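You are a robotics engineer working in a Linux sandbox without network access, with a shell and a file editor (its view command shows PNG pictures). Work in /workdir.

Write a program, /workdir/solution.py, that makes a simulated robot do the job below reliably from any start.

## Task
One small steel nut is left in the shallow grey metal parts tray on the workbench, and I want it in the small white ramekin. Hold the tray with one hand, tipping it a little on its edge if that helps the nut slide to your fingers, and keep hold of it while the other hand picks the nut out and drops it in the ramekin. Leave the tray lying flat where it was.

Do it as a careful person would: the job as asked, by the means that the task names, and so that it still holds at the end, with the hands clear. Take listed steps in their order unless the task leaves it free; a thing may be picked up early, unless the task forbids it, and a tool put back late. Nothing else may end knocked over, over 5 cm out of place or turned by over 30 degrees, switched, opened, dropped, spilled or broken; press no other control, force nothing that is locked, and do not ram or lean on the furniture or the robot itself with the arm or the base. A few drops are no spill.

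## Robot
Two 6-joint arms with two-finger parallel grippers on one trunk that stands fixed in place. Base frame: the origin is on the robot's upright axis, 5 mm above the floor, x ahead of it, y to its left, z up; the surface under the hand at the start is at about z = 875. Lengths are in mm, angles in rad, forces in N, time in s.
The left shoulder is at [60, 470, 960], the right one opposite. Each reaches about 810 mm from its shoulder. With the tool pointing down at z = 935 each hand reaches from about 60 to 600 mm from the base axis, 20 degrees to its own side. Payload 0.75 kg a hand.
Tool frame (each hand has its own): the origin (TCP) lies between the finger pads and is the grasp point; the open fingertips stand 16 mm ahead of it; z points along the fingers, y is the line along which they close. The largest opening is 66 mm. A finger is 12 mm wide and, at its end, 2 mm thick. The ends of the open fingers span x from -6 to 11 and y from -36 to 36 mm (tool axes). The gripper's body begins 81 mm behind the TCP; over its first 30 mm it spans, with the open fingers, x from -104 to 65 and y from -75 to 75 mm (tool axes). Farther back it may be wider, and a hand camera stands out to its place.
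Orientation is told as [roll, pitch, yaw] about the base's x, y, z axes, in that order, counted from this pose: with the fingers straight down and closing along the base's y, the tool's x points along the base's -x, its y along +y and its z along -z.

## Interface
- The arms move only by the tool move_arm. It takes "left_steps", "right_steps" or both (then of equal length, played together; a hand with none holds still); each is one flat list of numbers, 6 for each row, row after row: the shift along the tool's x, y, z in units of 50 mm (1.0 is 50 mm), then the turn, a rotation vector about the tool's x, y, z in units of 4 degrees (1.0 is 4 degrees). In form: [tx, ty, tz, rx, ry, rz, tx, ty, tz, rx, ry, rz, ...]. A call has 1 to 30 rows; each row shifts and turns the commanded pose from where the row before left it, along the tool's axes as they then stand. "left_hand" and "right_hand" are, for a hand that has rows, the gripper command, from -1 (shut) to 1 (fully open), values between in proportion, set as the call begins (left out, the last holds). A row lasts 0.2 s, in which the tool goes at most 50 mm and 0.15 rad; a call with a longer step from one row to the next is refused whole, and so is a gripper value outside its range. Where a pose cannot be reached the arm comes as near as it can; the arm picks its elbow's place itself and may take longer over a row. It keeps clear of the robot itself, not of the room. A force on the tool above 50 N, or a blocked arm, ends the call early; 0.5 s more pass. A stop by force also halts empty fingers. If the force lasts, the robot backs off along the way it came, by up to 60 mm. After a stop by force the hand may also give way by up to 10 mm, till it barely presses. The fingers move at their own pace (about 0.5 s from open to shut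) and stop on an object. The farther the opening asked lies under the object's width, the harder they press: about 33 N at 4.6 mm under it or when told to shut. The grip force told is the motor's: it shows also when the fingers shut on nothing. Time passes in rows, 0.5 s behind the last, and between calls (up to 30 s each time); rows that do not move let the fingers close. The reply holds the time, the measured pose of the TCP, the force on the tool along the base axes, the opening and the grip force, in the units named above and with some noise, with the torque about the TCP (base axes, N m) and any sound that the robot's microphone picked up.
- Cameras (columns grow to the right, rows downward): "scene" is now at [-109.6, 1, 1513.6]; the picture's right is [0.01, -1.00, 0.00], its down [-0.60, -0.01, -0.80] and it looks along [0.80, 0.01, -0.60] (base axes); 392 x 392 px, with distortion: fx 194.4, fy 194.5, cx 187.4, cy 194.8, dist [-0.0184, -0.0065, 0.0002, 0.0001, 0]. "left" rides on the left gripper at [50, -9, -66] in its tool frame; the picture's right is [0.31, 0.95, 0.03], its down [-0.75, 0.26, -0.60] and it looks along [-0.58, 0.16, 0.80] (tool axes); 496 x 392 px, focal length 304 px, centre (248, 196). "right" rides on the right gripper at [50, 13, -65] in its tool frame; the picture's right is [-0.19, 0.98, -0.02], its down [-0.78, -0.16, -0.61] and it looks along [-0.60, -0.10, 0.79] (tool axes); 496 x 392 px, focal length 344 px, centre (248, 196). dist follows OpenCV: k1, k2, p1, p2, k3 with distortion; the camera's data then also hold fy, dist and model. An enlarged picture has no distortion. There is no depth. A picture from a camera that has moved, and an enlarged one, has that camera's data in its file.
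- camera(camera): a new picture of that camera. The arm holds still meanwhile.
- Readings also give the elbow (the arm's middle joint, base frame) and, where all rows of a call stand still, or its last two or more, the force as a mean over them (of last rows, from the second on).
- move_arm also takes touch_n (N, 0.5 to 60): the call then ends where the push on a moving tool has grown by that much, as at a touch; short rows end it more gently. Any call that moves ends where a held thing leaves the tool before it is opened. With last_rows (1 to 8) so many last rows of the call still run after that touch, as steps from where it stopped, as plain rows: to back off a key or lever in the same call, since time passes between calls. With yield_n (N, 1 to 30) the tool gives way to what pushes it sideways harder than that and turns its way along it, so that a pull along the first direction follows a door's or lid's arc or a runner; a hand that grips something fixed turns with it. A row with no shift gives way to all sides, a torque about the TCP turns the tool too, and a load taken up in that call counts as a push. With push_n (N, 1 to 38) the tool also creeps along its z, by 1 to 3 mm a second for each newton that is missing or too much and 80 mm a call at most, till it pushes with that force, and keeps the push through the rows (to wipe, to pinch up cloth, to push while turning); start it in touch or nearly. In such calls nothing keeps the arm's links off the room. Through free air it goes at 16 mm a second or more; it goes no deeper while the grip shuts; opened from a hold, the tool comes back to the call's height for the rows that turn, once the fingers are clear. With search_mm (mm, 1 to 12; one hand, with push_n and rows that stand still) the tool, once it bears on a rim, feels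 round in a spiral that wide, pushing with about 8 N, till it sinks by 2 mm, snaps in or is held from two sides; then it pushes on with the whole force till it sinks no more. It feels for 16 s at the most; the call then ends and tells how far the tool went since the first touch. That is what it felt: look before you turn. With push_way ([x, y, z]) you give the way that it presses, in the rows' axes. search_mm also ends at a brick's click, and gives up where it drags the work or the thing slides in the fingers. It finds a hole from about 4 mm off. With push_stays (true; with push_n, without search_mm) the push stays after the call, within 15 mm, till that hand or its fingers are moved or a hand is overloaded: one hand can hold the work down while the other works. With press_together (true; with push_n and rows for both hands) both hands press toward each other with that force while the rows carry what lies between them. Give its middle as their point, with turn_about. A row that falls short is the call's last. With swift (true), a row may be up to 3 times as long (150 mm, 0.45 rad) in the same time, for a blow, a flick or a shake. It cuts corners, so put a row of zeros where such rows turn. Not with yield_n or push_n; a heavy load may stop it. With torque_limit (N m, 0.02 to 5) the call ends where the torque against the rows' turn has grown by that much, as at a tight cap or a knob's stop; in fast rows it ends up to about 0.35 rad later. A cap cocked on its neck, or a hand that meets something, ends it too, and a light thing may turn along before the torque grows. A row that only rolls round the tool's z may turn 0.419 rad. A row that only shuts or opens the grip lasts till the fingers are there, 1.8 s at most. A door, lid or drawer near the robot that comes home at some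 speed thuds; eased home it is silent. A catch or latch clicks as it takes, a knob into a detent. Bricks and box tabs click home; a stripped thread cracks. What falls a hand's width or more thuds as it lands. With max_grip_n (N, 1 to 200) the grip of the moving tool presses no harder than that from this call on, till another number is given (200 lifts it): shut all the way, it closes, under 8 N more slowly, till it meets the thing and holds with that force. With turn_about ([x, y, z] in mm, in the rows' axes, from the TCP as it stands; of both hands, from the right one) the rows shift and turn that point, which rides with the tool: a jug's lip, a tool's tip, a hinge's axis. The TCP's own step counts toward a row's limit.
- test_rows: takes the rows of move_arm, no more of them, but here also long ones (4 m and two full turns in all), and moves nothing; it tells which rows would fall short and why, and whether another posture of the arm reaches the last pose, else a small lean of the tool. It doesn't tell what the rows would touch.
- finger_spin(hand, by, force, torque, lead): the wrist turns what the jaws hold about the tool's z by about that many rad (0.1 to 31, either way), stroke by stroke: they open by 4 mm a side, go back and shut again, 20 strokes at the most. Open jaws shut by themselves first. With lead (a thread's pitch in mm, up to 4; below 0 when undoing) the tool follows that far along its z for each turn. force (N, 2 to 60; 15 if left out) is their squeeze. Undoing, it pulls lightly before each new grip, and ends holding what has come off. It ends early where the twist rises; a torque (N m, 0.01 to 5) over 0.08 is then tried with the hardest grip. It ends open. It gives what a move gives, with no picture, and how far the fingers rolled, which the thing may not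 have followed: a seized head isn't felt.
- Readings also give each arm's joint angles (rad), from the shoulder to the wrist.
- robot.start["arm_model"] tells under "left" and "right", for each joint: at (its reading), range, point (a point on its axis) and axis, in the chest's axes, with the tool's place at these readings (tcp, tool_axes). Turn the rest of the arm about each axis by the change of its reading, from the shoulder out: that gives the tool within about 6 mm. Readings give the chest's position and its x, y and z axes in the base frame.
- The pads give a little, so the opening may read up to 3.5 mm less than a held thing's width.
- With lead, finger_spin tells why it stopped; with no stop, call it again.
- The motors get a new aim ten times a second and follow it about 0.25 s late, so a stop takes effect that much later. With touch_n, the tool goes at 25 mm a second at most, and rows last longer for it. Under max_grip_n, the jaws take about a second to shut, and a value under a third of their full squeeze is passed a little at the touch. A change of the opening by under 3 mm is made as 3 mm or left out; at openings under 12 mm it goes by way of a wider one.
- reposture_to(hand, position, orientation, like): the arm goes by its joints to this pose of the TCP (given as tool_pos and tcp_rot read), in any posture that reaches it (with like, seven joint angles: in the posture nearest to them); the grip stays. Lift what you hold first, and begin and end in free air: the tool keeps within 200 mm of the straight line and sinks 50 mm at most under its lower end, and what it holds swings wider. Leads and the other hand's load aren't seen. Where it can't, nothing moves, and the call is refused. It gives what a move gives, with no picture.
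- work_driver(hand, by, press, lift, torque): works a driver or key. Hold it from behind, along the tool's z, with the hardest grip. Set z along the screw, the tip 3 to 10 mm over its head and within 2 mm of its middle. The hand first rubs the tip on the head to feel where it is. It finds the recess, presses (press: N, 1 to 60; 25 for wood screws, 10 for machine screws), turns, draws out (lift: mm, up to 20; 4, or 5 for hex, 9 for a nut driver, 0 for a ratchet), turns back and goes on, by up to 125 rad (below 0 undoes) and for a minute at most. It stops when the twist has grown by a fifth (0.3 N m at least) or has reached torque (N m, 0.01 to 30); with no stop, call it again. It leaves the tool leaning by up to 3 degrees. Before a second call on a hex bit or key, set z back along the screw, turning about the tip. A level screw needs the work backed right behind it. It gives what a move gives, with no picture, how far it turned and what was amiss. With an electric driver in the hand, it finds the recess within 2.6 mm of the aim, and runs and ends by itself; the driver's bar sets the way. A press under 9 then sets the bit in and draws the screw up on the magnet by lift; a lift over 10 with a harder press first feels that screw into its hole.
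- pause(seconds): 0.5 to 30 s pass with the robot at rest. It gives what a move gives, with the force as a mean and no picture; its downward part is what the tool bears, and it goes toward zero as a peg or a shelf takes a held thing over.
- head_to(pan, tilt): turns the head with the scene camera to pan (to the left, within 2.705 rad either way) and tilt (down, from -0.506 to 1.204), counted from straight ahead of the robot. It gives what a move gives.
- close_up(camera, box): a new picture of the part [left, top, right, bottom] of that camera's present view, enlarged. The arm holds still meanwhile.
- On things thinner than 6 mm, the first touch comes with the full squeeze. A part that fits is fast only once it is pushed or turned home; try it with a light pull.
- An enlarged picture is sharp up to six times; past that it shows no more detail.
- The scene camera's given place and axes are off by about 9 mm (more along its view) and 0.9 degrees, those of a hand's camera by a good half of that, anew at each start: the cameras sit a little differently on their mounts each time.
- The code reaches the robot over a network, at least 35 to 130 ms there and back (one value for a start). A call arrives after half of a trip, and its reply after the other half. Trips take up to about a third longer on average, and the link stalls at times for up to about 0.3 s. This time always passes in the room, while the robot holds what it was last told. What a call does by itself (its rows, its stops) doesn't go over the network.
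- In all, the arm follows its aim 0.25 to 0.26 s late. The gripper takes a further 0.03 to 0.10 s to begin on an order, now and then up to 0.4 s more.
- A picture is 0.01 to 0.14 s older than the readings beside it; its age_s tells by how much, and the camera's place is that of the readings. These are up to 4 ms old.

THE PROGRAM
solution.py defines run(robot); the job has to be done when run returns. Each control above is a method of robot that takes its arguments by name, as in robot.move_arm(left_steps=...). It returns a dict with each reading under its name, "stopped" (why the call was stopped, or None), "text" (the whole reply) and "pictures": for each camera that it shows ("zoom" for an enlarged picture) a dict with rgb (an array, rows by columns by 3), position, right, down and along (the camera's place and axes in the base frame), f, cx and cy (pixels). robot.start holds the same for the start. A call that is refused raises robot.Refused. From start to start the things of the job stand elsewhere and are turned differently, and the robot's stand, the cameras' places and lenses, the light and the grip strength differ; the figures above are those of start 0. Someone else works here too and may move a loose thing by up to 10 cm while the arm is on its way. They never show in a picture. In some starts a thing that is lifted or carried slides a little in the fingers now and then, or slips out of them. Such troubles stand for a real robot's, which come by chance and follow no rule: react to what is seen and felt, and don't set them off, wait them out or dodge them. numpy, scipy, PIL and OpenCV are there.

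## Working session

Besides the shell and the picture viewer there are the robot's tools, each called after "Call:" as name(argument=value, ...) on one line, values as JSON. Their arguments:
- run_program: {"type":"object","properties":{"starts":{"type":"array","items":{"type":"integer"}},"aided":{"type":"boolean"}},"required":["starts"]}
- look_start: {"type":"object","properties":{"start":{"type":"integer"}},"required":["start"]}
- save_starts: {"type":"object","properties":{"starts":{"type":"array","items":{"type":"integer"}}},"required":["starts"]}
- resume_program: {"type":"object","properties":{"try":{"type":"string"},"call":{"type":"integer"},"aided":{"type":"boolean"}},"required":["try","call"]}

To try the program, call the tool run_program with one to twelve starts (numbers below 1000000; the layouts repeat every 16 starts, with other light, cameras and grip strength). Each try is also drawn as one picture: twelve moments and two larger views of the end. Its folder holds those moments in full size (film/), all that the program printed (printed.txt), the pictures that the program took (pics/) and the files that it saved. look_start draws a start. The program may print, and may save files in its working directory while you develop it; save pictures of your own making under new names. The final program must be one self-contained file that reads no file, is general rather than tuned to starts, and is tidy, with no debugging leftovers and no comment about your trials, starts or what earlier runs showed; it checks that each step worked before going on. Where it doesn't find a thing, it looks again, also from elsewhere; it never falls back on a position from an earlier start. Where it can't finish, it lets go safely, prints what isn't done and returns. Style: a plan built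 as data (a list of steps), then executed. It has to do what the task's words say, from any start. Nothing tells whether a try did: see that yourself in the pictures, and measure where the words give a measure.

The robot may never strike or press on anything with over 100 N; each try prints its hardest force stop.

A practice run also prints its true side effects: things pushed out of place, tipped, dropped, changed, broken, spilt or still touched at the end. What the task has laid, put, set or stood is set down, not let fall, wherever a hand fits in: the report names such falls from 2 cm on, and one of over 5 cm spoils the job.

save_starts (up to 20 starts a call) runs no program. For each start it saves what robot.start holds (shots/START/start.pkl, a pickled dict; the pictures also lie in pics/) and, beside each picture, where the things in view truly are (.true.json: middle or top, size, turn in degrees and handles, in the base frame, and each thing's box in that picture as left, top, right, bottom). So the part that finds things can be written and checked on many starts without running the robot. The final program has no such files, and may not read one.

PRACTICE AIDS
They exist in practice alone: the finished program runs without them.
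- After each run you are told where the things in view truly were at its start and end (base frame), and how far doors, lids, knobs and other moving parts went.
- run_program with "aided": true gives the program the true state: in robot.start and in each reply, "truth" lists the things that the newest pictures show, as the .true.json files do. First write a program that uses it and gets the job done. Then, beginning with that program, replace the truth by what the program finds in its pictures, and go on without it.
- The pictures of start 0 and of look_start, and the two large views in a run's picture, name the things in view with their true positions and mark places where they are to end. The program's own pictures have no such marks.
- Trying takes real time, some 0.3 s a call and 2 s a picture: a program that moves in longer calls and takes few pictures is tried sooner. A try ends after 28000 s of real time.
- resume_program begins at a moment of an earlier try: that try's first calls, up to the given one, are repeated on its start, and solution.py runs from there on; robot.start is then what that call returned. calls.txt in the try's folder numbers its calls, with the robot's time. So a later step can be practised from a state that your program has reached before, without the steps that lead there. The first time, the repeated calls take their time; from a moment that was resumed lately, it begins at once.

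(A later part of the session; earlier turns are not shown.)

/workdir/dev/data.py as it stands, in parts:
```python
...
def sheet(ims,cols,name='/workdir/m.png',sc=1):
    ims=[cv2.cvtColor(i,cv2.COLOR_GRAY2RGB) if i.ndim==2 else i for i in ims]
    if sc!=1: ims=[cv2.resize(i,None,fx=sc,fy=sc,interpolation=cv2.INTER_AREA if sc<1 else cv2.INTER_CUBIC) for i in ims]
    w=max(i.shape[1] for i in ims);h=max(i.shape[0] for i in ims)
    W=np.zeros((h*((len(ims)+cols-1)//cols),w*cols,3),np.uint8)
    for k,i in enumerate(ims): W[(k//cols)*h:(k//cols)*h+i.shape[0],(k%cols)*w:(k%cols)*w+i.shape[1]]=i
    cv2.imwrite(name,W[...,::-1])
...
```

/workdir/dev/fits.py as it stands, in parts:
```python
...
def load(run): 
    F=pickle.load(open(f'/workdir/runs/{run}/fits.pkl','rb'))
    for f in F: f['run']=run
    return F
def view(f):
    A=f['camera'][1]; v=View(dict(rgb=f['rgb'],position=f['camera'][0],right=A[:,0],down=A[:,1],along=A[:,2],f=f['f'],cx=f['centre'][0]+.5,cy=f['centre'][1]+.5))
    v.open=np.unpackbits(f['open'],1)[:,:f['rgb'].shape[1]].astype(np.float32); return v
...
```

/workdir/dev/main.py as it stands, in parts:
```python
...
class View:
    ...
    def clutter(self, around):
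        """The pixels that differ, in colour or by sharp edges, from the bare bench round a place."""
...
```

```bash
cd /workdir; grep -v "ramekin_model\|lambda" runs/010_start209/log.txt | sed -n '12,112p' | cut -c1-160; echo; grep -B12 SETBACK runs/010_start4/log.txt | cut -c1-140
```

```text
  STANCE right [-10.6 -98.   13. ] 2/20 slide [ 0. -0.  0.] pick -57/23 drop -39/20 tray [519.4  26.3 895.6] ram [410.5 185.  895.6]
STEP take hold of the tray
    #9 right to [ 363.8  -25.8 1043.8] err [0.  1.6 1.1] F [-15. -24. -14.] w 66.0 d 595
    #10 fit tray_model 0.56 [  6.7  12.8 -14. ] [-0.1 -0.9  1.9]
        shift [-6.4 -7.7 11.3] twist [0.3 0.8 1.9]
    #11 right to [480.6 -72.9 993.1] err [-0.3  0.1  7.1] F [4. 6. 8.] w 42.0 d 582
    #12 right to [497.8 -72.4 946.2] err [ 0.5 -0.6 -1.2] F [4. 4. 6.] w 42.0 d 574
    #13 fit tray_model 0.54 [-0.4  0.1  0. ] [ 0.   0.  -0.2]
    #14 right to [511.6 -72.  908.6] err [-0.8  0.3 -1.9] F [4. 5. 6.] w 42.0 d 573
STEP bring the nut within reach
    #17 fit tray_model 0.53 [0.2 2.6 0. ] [ 0.  0. -0.]
STEP see that the ramekin is still there
    #19 fit tray_model 0.53 [ 0. -0.  0.] [0. 0. 0.]
STEP pick the nut up
    #21 left to [ 439.2   91.9 1046. ] err [ 2.2 -1.2 14.7] F [-20.  19. -14.] w 66.0 d 580
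    #22 fit tray_model 0.51 [  1.  -16.3  -0.2] [-2.4 -0.4 -3.1]
        shift [-10.   -2.5  10.2] twist [-1.5  2.2 -2.8]
    #23 left to [501.6  85.4 975.2] err [ 0.3 -2.2  5.2] F [ 2. -3.  6.] w 32.0 d 550
    #24 nut [0.59, 0.12, 0.09, 0.03] [519.6  57.4 899.6]
    #25 left to [510.   72.2 943. ] err [-0.5  3.4 -3.3] F [-15.  12.  -1.] w 32.0 d 550
    #26 nut [0.03, 0.01, 0.01, 0.0] [537.8  76.5 899.6]
SETBACK could not pick the nut up: the nut is not where it was seen
STEP clear the view
    #27 left to [509.6  75.6 961.7] err [ 0.5 -1.9 -6.7] F [-18.  13.  -6.] w 32.0 d 556
    #28 left to [ 488.2  109.3 1035.6] err [  1.2  -2.9 -17.6] F [12. -9. -1.] w 32.0 d 553
    #29 left to [ 296.6  269.6 1340. ] err [-8.7  6.6  6. ] F [ 2.  1. -9.] w 32.0 d 509
    #30 left to [ 237.8  216.1 1340. ] err [-5.4  6.5  8.5] F [ -2.   4. -12.] w 32.0 d 510
STEP find the tray and the ramekin
    #32 fit tray_model 0.53 [0.2 0.  0. ] [0. 0. 0.]
STEP find the nut
    #34 nut [0.09, 0.07, 0.07, 0.11] [496.3 -33.8 899.6]
    #35 nut [0.13, 0.08, 0.09, 0.03] [407.9 215.6 900.6]
    #36 nut [0.16, 0.08, 0.1, 0.1] [408.4 216.6 900.6]
    #37 left to [ 478.8  130.3 1045.9] err [ 1.3 -5.4  0.3] F [-24.  18. -12.] w 66.0 d 597
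    #38 fit tray_model 0.61 [ -0.3 -15.1   5.6] [-2.7  0.3 -2.9]
        shift [-12.3  -1.4   5.5] twist [-0.8  2.7 -2.8]
    #40 left to [ 377.4  281.7 1073. ] err [ 6.  -3.6 -9.6] F [17. -7.  8.] w 66.0 d 485
    #42 left to [ 326.6  311.8 1340. ] err [-7.9  4.7 -1.5] F [ 2.  0. -6.] w 66.0 d 509
    #43 left to [ 237.8  216.1 1340. ] err [-5.3  6.   6.3] F [ -3.   6. -16.] w 66.0 d 512
    #39 nut [0.42, 0.16, 0.08, 0.19] [508.5 -30.  899.6]
    #39 nut [] None
    #39 nut [0.43, 0.13, 0.12, 0.19] [508.6 -30.  899.6]
    #41 nut [0.15, 0.29, 0.17, 0.11] [513.6 -30.5 899.6]
    #41 nut [0.14, 0.1, 0.11, 0.09] [381.6 177.5 900.6]
    #41 nut [0.17, 0.16, 0.13, 0.16] [315.8 143.2 895.6]
STEP clear the view
STEP find the tray and the ramekin
    #45 fit tray_model 0.54 [ 0.1 -0.   0. ] [0. 0. 0.]
STEP find the nut
    #47 nut [0.1, 0.1, 0.06, 0.06] [495.6 -34.1 899.6]
    #48 nut [0.13, 0.08, 0.1, 0.05] [408.  215.7 900.6]
    #49 nut [0.11, 0.16, 0.1, 0.1] [408.4 216.6 900.6]
    #50 left to [ 476.4  128.8 1047.5] err [ 0.6 -8.3  1.9] F [-24.  17. -13.] w 66.0 d 599
    #51 fit tray_model 0.61 [ -0.1 -15.7   4.7] [-2.7 -0.  -3.1]
        shift [-11.8  -1.3   6.4] twist [-0.6  2.6 -3.1]
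    #53 left to [ 378.   281.8 1073. ] err [  4.8  -1.4 -10.5] F [17. -8.  7.] w 66.0 d 481
    #55 left to [ 327.3  313.  1340. ] err [-7.3  6.1 -2.6] F [ 2.  2. -8.] w 66.0 d 507
    #56 left to [ 237.8  216.1 1340. ] err [-6.1  6.1  5.6] F [ -4.   6. -16.] w 66.0 d 509
    #52 nut [0.42, 0.22, 0.07, 0.12] [509.2 -31.1 899.6]
    #52 nut [] None
    #52 nut [0.42, 0.13, 0.12, 0.1] [509.2 -31.1 899.6]
    #54 nut [0.32, 0.19, 0.16, 0.12] [515.1 -30.2 899.6]
    #54 nut [0.14, 0.1, 0.1, 0.1] [382.  176.9 900.6]
    #54 nut [0.11, 0.32, 0.19, 0.13] [515.  -30.  899.6]
STEP clear the view
STEP find the tray and the ramekin
    #58 fit tray_model 0.53 [0.1 0.  0. ] [ 0.  0. -0.]
STEP find the nut
    #60 nut [0.09, 0.12, 0.06, 0.06] [495.5 -34.5 899.6]
    #61 nut [0.14, 0.08, 0.1, 0.04] [408.  215.7 900.6]
    #62 nut [0.11, 0.17, 0.09, 0.1] [408.3 216.6 900.6]
    #63 left to [ 476.8  129.  1047.1] err [-0.4 -6.4  0.8] F [-24.  16. -12.] w 66.0 d 597
    #64 fit tray_model 0.62 [  0.7 -15.8   5.1] [-2.8 -0.2 -3. ]
        shift [-12.   -1.4   6.5] twist [-0.3  2.8 -3. ]
    #66 left to [ 378.2  281.7 1072.8] err [ 8.2 -1.9 -7.7] F [17. -7.  6.] w 66.0 d 484
    #68 left to [ 327.8  313.9 1340. ] err [-6.2  2.6 -3.4] F [ 3.  1. -7.] w 66.0 d 508
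    #69 left to [ 237.8  216.1 1340. ] err [-7.5  3.5  3.2] F [ -2.   5. -11.] w 66.0 d 508
    #65 nut [0.36, 0.16, 0.13, 0.14] [508.1 -30.3 899.6]
    #65 nut [] None
    #65 nut [0.36, 0.15, 0.13, 0.13] [507.9 -30.3 899.6]
    #67 nut [0.18, 0.18, 0.15, 0.33] [514.1 -27.5 899.6]
    #67 nut [0.13, 0.09, 0.14, 0.1] [395.  194.5 900.6]
    #67 nut [0.21, 0.09, 0.13, 0.17] [471.3 -40.2 899.6]
SETBACK could not find the nut: the nut is not to be seen
STEP take the hand away
STEP put the tray where it was
    #70 fit tray_model 0.53 [ 0. -0.  0.] [ 0.  0. -0.]
STEP let go of the tray
    #71 right to [512.  -72.3 911.2] err [-1.7 -1.2 -5.2] F [-20. -21.  -4.] w 31.8 d 573
    #73 right to [510.3 -73.6 928. ] err [ 0.7  0.1 -2. ] F [-19. -20.  -6.] w 31.8 d 579
    #74 right to [ 463.4  -73.8 1035.6] err [  4.3  -0.6 -21.1] F [-2. -3. -9.] w 31.8 d 589
    #75 right to [ 463.4  -73.8 1035.6] err [-0.7  0.2  3.2] F [11. 12.  0.] w 31.8 d 590
    #76 right to [ 280.9 -252.5 1340. ] err [-9.  -8.9  4.5] F [ -1.   2. -10.] w 31.8 d 509
    #77 right to [ 237.8 -216.1 1340. ] err [-2.8 -6.   6.4] F [ -3.  -4. -17.] w 31.8 d 514
STEP clear the view
STEP clear the view
STEP find the tray and the ramekin
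    #78 fit tray_model 0.58 [6.1 1.3 0. ] [0.  0.  1.6]
    #78 fit tray_model 0.24 [-0.8  0.7  0. ] [0.  0.  3.3]
    #78 fit tray_model 0.22 [-6.5 -6.6  0. ] [0.  0.  5.5]
    #79 fit tray_model 0.65 [-1.3  0.6  0. ] [0.  0.  0.1]

    #24 fit ramekin_model 0.38 [-0.3 -4.8  0. ] [0. 0. 0.]
    #24 fit ramekin_model 0.41 [ 0.1 10.   0. ] [0. 0. 0.]
    #24 fit ramekin_model 0.28 [-1.4  1.2  0. ] [0. 0. 0.]
    #26 fit ramekin_model 0.68 [-1.5  0.1  0. ] [0. 0. 0.]
STEP pick the nut up
    #27 left to [ 382.6  -19.3 1027.7] err [ 3.1 -1.4 10.3] F [-16.  25. -14.] w 65.9 d 597
    #28 fit <lambda> 0.40 [ 3.3 -4.2  2.3] [0. 0. 0.]
    #28 fit tray_model 0.58 [ -0.6 -11.7  -0.6] [-1.1 -1.1 -2.5]
        shift [ 0.5  1.  -4.4] twist [-0.5  1.6 -2.5]
    #29 left to [433.6 -35.2 950. ] err [  1.   -1.  -23.1] F [ 18. -24.   2.] w 32.0 d 552
    #30 left to [433.6 -35.2 950. ] err [ 0.3  0.2 -0.6] F [ 17. -23.   3.] w 32.0 d 549
    #31 nut [0.08, 0.13, 0.03, 0.03] [480.8 -56.5 878.2]
SETBACK could not pick the nut up: the nut is not where it was seen
```

View /workdir/runs/010_start209/film.png

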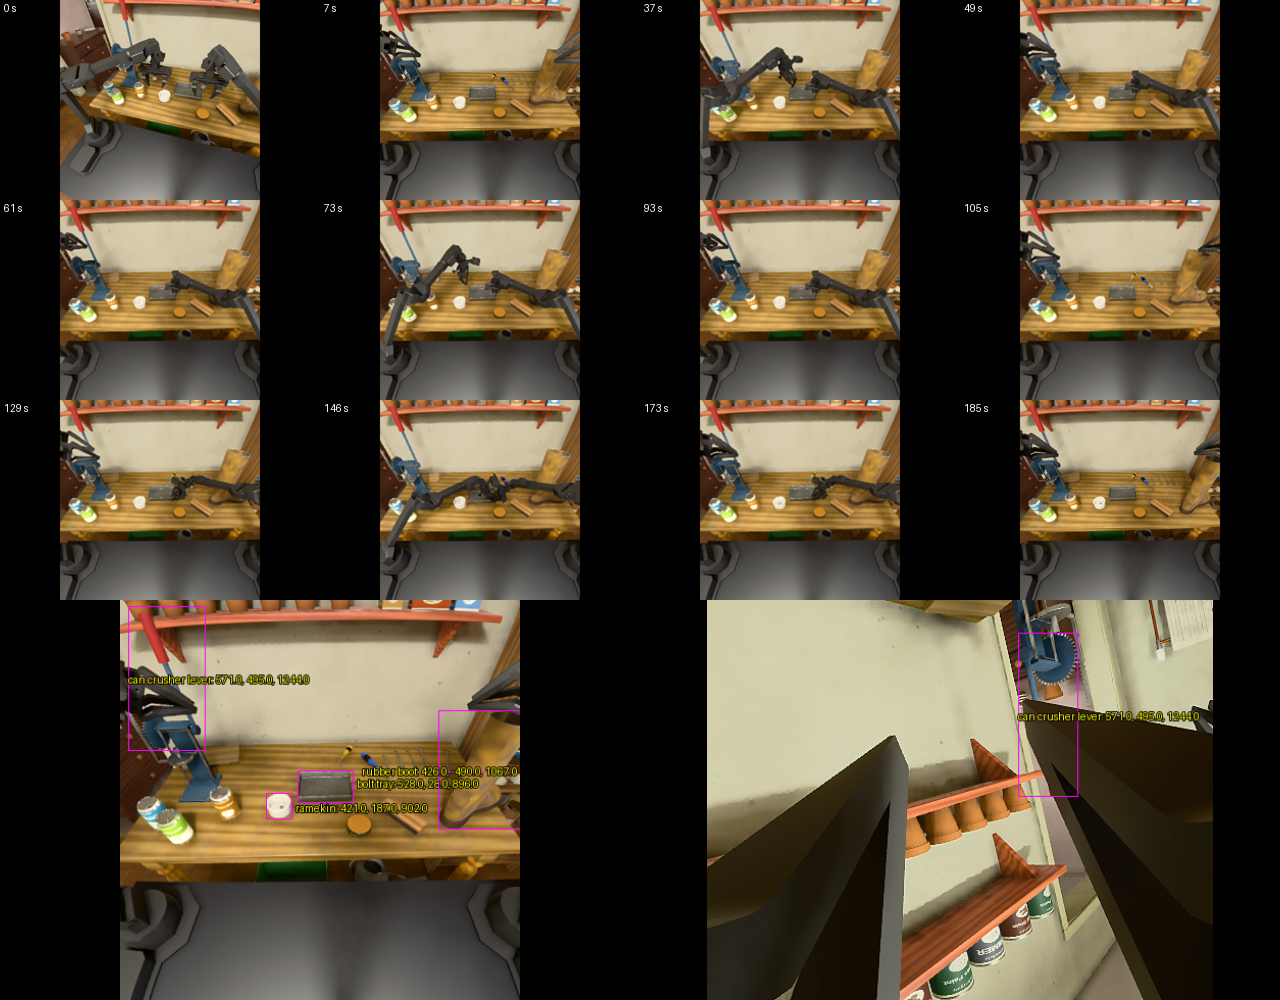

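```bash
cd /workdir; grep -v "lambda" runs/010_start209/log.txt | awk '/#81 nut/{c=1} c' | grep -v "#9. fit ram" | head -78 | cut -c1-160; cd dev; python fits.py 0.8 010_start209:39n,81n,83,101 010_start4:31n 2>&1 | tail -1
```

```text
    #81 nut [0.59, 0.12, 0.07, 0.14] [512.2 -37.8 899.6]
  STANCE right [-68.  -65.9  13. ] 92/42 slide [-34.3   0.6   0. ] pick -68/29 drop -54/26 tray [519.8  28.9 895.6] ram [410.5 185.  895.6]
STEP take hold of the tray
    #82 right to [ 464.8 -123.9 1043.9] err [1.1 1.2 0.7] F [-24. -18. -13.] w 65.8 d 595
    #83 fit tray_model 0.62 [-5.   3.8 -4.4] [ 0.2 -0.8  1.9]
        shift [-10.   -3.1   7. ] twist [-0.4  0.1  2. ]
    #84 right to [455.6 -99.2 975.5] err [  0.4   2.6 -16.6] F [19. 12. -0.] w 41.8 d 503
    #85 right to [454.6 -65.8 938.4] err [-0.4 -2.2 18.2] F [-8. -7.  1.] w 41.8 d 502
    #86 right to [454.6 -65.8 938.4] err [-1.6  0.9  0.1] F [-10.  -8.   2.] w 41.8 d 502
    #87 fit tray_model 0.62 [-0.   0.2  0. ] [0. 0. 0.]
    #88 right to [453.8 -39.  908.6] err [ 0.4 -0.8 -3.1] F [-8. -7.  2.] w 41.8 d 512
STEP bring the nut within reach
    #91 fit tray_model 0.56 [2.3 1.  0. ] [0.  0.  0.6]
    #92 right to [417.7 -38.9 906.1] err [7.8 1.  0.2] F [17. 10.  5.] w 2.8 d 486
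    #93 fit tray_model 0.57 [ 0.2 -1.5  0. ] [ 0.   0.  -1.2]
STEP see that the ramekin is still there
    #95 fit tray_model 0.57 [-0.3 -0.1  0. ] [ 0.  0. -0.]
STEP pick the nut up
    #97 left to [ 426.1  104.4 1047.2] err [ 2.8 -2.9  7. ] F [-20.  18. -13.] w 66.0 d 576
    #98 fit tray_model 0.56 [ -4.1 -11.6  -4.1] [-2.7 -0.4 -3. ]
        shift [-8.7 -2.2 10.2] twist [-1.2  2.6 -2.8]
    #99 left to [470.1  -1.4 972.3] err [4.2 3.9 5. ] F [ 3. -3.  6.] w 32.0 d 565
    #100 nut [0.51, 0.14, 0.09, 0.07] [484.  -37.3 899.6]
    #101 left to [476.1 -17.3 941.5] err [-2.5 -0.  -6.9] F [-14.  14.   0.] w 32.0 d 566
    #102 nut [0.54, 0.15, 0.09, 0.08] [484.9 -38.5 899.6]
    #103 left to [481.4 -29.6 919.6] err [ 0.4 -2.3 -0.5] F [-9.  9.  2.] w 32.0 d 576
    #104 nut [0.52, 0.15, 0.05, 0.1] [484.6 -39.9 899.6]
    #105 left to [484.6 -39.9 896. ] err [1.3 1.9 8.5] F [-20.  22.   3.] w 32.2 d 578
    #106 nut [0.56, 0.23, 0.11, 0.05] [482.4 -36.7 899.6]
    #109 left to [484.8 -42.6 924.1] err [ -0.5   1.6 -10.2] F [-22.  22.  -3.] w 13.5 d 583
    #110 left to [472.5 -11.5 961.3] err [  0.5  -1.6 -22.8] F [ 23. -24.   2.] w 13.5 d 568
    #111 left to [472.5 -11.5 961.3] err [-0.2  0.3 -0.4] F [ 21. -22.   2.] w 13.5 d 565
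STEP drop the nut in the ramekin
    #112 left to [401.4 197.6 969. ] err [-1.7 -1.1  8.1] F [ 15. -10.   1.] w 13.5 d 396
    #113 fit ramekin_model 0.51 [ 2.8  1.1 -2.4] [0. 0. 0.]
        shift [-11.5  -3.3  10.2] twist [-1.2  2.6 -2.8]
    #114 left to [407.2 189.7 949.3] err [-0.7  2.2 13.7] F [-0.  1.  5.] w 13.5 d 394
    #115 fit ramekin_model 0.47 [ 0.6 -0.7 -1.1] [0. 0. 0.]
        shift [-12.1  -2.6  11.2] twist [-1.2  2.6 -2.8]
    #116 left to [417.6 175.3 913.4] err [-1.6  2.7 -4.5] F [-12.   8.  -0.] w 13.5 d 396
    #118 left to [416.2 177.5 930.9] err [ -2.    1.1 -16.5] F [ -1.   2. -10.] w 21.5 d 405
    #119 left to [398.6 202.4 971.9] err [ 4.2 -4.7  5.7] F [ 14. -10.  -1.] w 21.5 d 402
    #120 nut [0.55, 0.1, 0.09, 0.08] [412.4 180.5 900.6]
STEP take the picking hand away
    #121 left to [402.8 197.6 999.5] err [-2.9  3.6 -6.8] F [ 1. -1. -9.] w 21.5 d 409
    #122 left to [ 385.7  221.3 1035.6] err [-0.9 -0.5  0.7] F [ 2. -2. -9.] w 21.5 d 412
    #123 left to [ 305.9  281.3 1340. ] err [-3.8  1.1  3.7] F [ 3.  0. -9.] w 21.5 d 507
    #124 left to [ 237.8  216.1 1340. ] err [-5.6  1.6  6.8] F [ 2. -2.  3.] w 21.5 d 507
STEP put the tray where it was
    #125 fit tray_model 0.57 [ 0.3 -0.6  0. ] [ 0.   0.  -0.3]
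    #126 right to [452.2 -41.8 906. ] err [-10.2   1.3   0. ] F [-18. -10.   0.] w 2.8 d 502
    #127 fit tray_model 0.56 [-2.4  3.3  0. ] [0.  0.  2.4]
    #128 right to [451.8 -42.3 906.1] err [-1.8 -0.1  0. ] F [-17. -10.   2.] w 2.8 d 506
    #129 fit tray_model 0.56 [ 1.1 -0.8  0. ] [ 0.   0.  -0.8]
STEP let go of the tray
    #130 right to [450.  -42.3 912.1] err [ 2.7 -1.  -4.4] F [-15. -10.  -2.] w 31.8 d 507
    #132 right to [452.7 -43.3 929.7] err [ -0.6  -0.3 -14.6] F [-6. -3. -7.] w 31.8 d 513
    #133 right to [ 454.9 -157.4 1035.6] err [-0.1  1.8  1. ] F [ 5.  6. -4.] w 31.8 d 500
    #134 right to [ 302.5 -276.9 1340. ] err [-4.7 -6.5  4.5] F [  2.  -0. -12.] w 31.8 d 518
    #135 right to [ 237.8 -216.1 1340. ] err [-5.  -5.2  5.8] F [ -2.  -5. -18.] w 31.8 d 520
STEP see that the tray lies where it was
    #136 fit tray_model 0.60 [ 3.4 -0.2  0. ] [0.  0.  2.6]
    #136 fit tray_model 0.24 [-1.6  0.9  0. ] [0.  0.  4.3]
    #136 fit tray_model 0.20 [-6.6 -5.4  0. ] [0.  0.  5.1]
    #137 fit tray_model 0.65 [-0.5  0.   0. ] [ 0.   0.  -0.2]
    #136 fit ramekin_model 0.72 [-1.4 -0.5  0. ] [0. 0. 0.]
    #136 fit ramekin_model 0.29 [ 3.8 10.3  0. ] [0. 0. 0.]
    #136 fit ramekin_model 0.24 [-1.   0.7  0. ] [0. 0. 0.]
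    #136 fit ramekin_model 0.26 [ -2.8 -14.5   0. ] [0. 0. 0.]
    #138 fit ramekin_model 0.63 [-1.  -0.3  0. ] [0. 0. 0.]
ValueError: max() iterable argument is empty
```

```bash
cd /workdir/dev; cat > t12.py <<'E'
from fits import *
ims=[]
for run,n in (('010_start209',78),('010_start209',94),('010_start209',136),('010_start202',5),('010_start210',5),('010_start214',5)):
    F=load(run); f=[f for f in F if f['n']>=n and f['name']=='ramekin_model'][0]; v=view(f)
    c=v.clutter(np.array([470,100,f['pose'][0][2]])); im=f['rgb'].copy()
    cs,_=cv2.findContours(c.astype(np.uint8),cv2.RETR_LIST,1); cv2.drawContours(im,cs,-1,(255,0,255),1); ims.append(im)
sheet(ims,3,sc=1.3)
E
python t12.py
```

```text
(no output)
```

View /workdir/m.png

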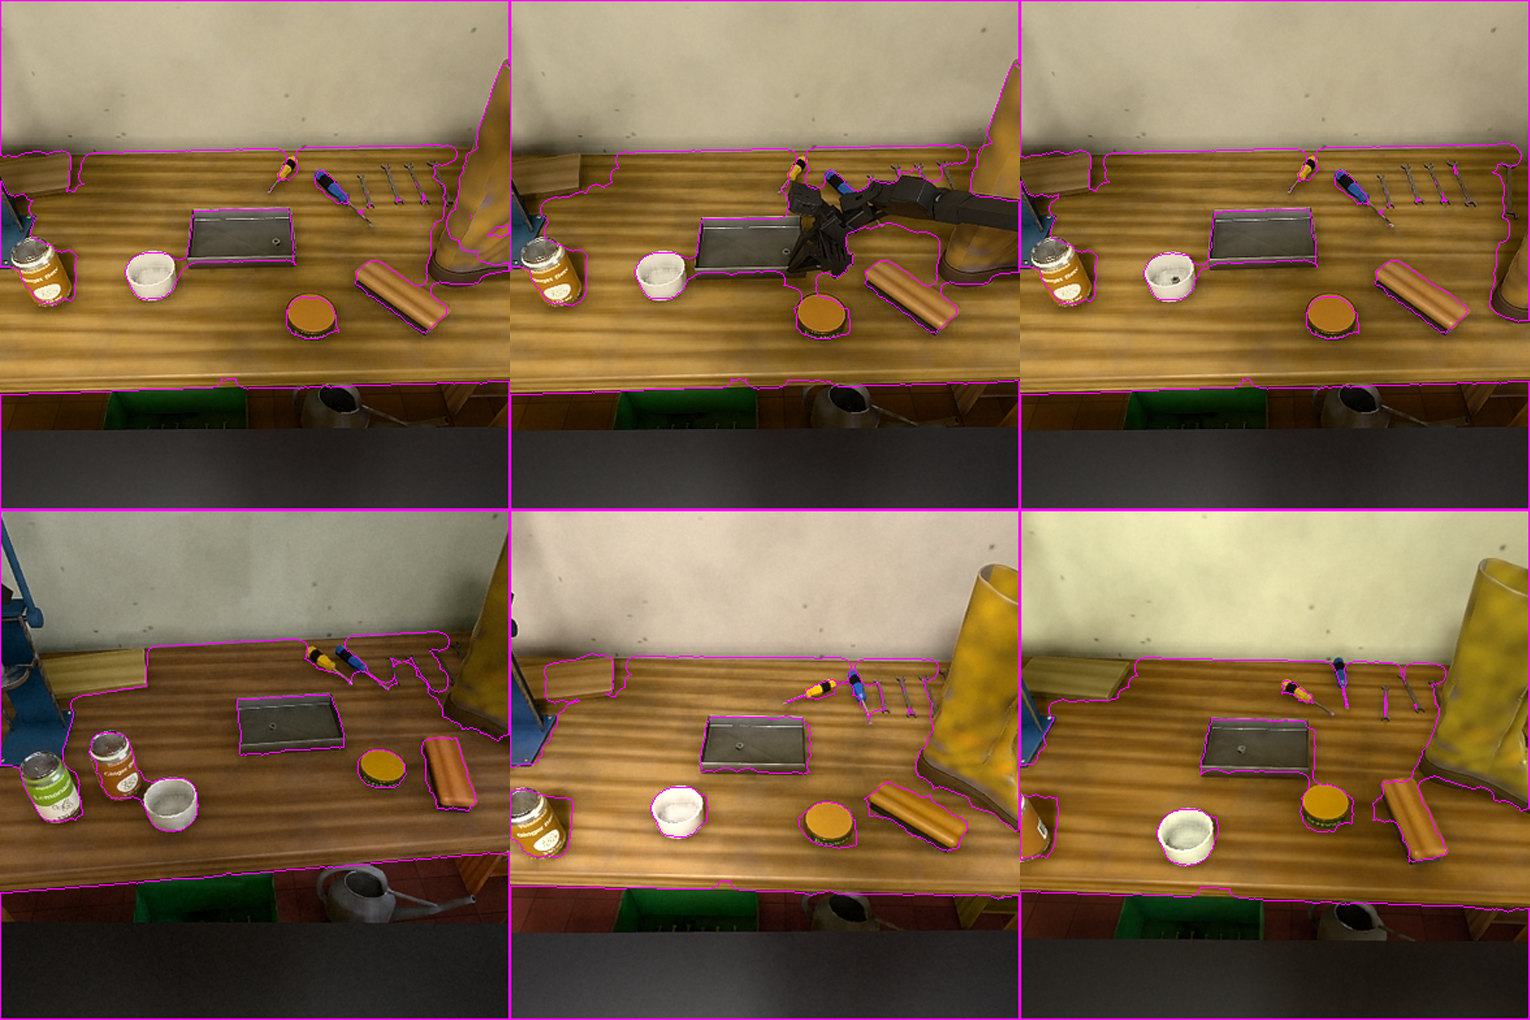

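```bash
cd /workdir/dev; python fits.py 0.8 010_start4:31n 010_start209:24n,26n,39n,100n,106n 010_start202:49 2>&1 | tail -1; python fits.py 0.8 010_start4:31n 010_start209:24n,26n,39n,100n,106n,113,120n; cd ..; grep -h STANCE runs/010_*/log.txt | cut -c1-150; for r in runs/010_*; do echo $r $(awk '/STEP pick/{c=1} /STEP drop/{c=0} c' $r/log.txt | grep -c " nut \["); done | xargs; awk '/STEP drop/{c=1} /STEP put/{c=0} c' runs/010_start202/log.txt | cut -c1-130
```

```text
  STANCE right [ -7. -98.  13.] 6/19 slide [-20.5  19.3   0. ] pick -44/30 drop -20/23 tray [570.  -41.1 867.7] ram [356.9 159.4 867.7]
  STANCE right [  4.2 -98.   13. ] -6/21 slide [-44.7  59.3   0. ] pick -49/30 drop -48/19 tray [ 563.4 -105.   874.9] ram [406.3  84.3 874.9]
  STANCE right [-12.9 -98.   13. ] 5/21 slide [-34.8  33.5   0. ] pick -45/30 drop -17/23 tray [574.4 -58.9 889.1] ram [359.8 141.8 889.1]
  STANCE right [ -0.8 -98.   13. ] 2/20 slide [-40.7  53.6   0. ] pick -46/30 drop -60/22 tray [584.2 -75.3 882.1] ram [352.9  47.5 882.1]
  STANCE right [-68.  -65.8  13. ] 95/24 slide [0.1 0.  0. ] pick -44/27 drop -51/19 tray [568.4  17.  864.5] ram [328.6 132.2 864.5]
  STANCE right [ -9.8 -98.   13. ] -2/20 slide [ 0. -0.  0.] pick -59/24 drop -52/20 tray [520.8  12.6 879.5] ram [346.1 117.5 879.5]
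  STANCE right [-10.6 -98.   13. ] 2/20 slide [ 0. -0.  0.] pick -57/23 drop -39/20 tray [519.4  26.3 895.6] ram [410.5 185.  895.6]
  STANCE right [-68.  -65.9  13. ] 92/42 slide [-34.3   0.6   0. ] pick -68/29 drop -54/26 tray [519.8  28.9 895.6] ram [410.5 185.  895.6]
  STANCE right [-68.  -65.9  13. ] 89/23 slide [0.1 0.1 0. ] pick -58/23 drop -46/20 tray [540.6  25.1 870.9] ram [362.4 151.4 870.9]
  STANCE right [  1.9 -98.   13. ] 4/22 slide [-32.3  61.6   0. ] pick -45/30 drop -50/18 tray [ 556.4 -103.   886.7] ram [392.5  71.9 886.7]
  STANCE right [-11.3 -98.   13. ] -2/20 slide [0.  0.2 0. ] pick -60/23 drop -52/22 tray [519.1  39.4 879.6] ram [302.8 144.4 879.6]
  STANCE right [-20.9 -98.   13. ] 3/19 slide [-33.9  47.    0. ] pick -49/30 drop -52/20 tray [549.7 -94.2 888.2] ram [383.7  18.  888.2]
  STANCE right [-11.6 -98.   13. ] -6/19 slide [-160.9   63.9    0. ] pick -57/30 drop -42/23 tray [ 614.6 -163.9  874.2] ram [516.5  52.1 874.2]
  STANCE right [ -12.5 -101.4   10.8] -3/19 slide [-19.6   2.1   0. ] pick -55/30 drop -45/20 tray [452.9 -98.1 874.2] ram [516.5  52.3 874.2]
runs/010_start106 4 runs/010_start201 4 runs/010_start202 4 runs/010_start203 4 runs/010_start205 8 runs/010_start206 4 runs/010_start209 34 runs/010_start210 4 runs/010_start211 4 runs/010_start214 8 runs/010_start215 4 runs/010_start4 6
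STEP drop the nut in the ramekin
    #46 left to [346.9 145.7 963.4] err [ 2.6 -1.1  3.6] F [ 11. -11.  -1.] w 12.9 d 411
    #47 fit ramekin_model 0.60 [-20.5   0.8  -2.4] [0. 0. 0.]
        shift [  9.1 -12.9  14.7] twist [-5.2 -3.   0.9]
    #48 left to [355.  143.2 943.1] err [-1.   1.7  6.4] F [ 8. -7.  3.] w 12.9 d 395
    #49 fit ramekin_model 0.38 [-1.2 -1.9  1. ] [0. 0. 0.]
        shift [ 10.2 -11.   13.7] twist [-5.2 -3.   0.9]
    #50 left to [369.8 138.8 906.2] err [-1.7 -3.1 10. ] F [-0. -1.  7.] w 12.9 d 393
    #51 left to [369.8 138.8 906.2] err [ 0.   0.8 -1.6] F [-2. -1.  6.] w 12.9 d 393
    #53 left to [369.9 139.4 925.9] err [ -2.7   4.1 -17. ] F [-1.  0. -9.] w 20.8 d 400
    #54 left to [344.2 147.2 968.6] err [ 3.7  1.2 -0.8] F [ 3. -2. -7.] w 20.8 d 400
    #55 nut [0.41, 0.14, 0.12, 0.08] [376.9 140.9 894.1]
STEP take the picking hand away
    #56 left to [347.9 148.3 989.7] err [-1.7  0.4 -0.3] F [ 1. -1. -9.] w 20.8 d 411
    #57 left to [ 323.2  155.5 1029.1] err [-1.7  0.  -0.2] F [ 2.  0. -9.] w 20.8 d 416
    #58 left to [ 258.2  231.6 1340. ] err [-4.9  4.2  2.9] F [-1. -3. -9.] w 20.8 d 516
```

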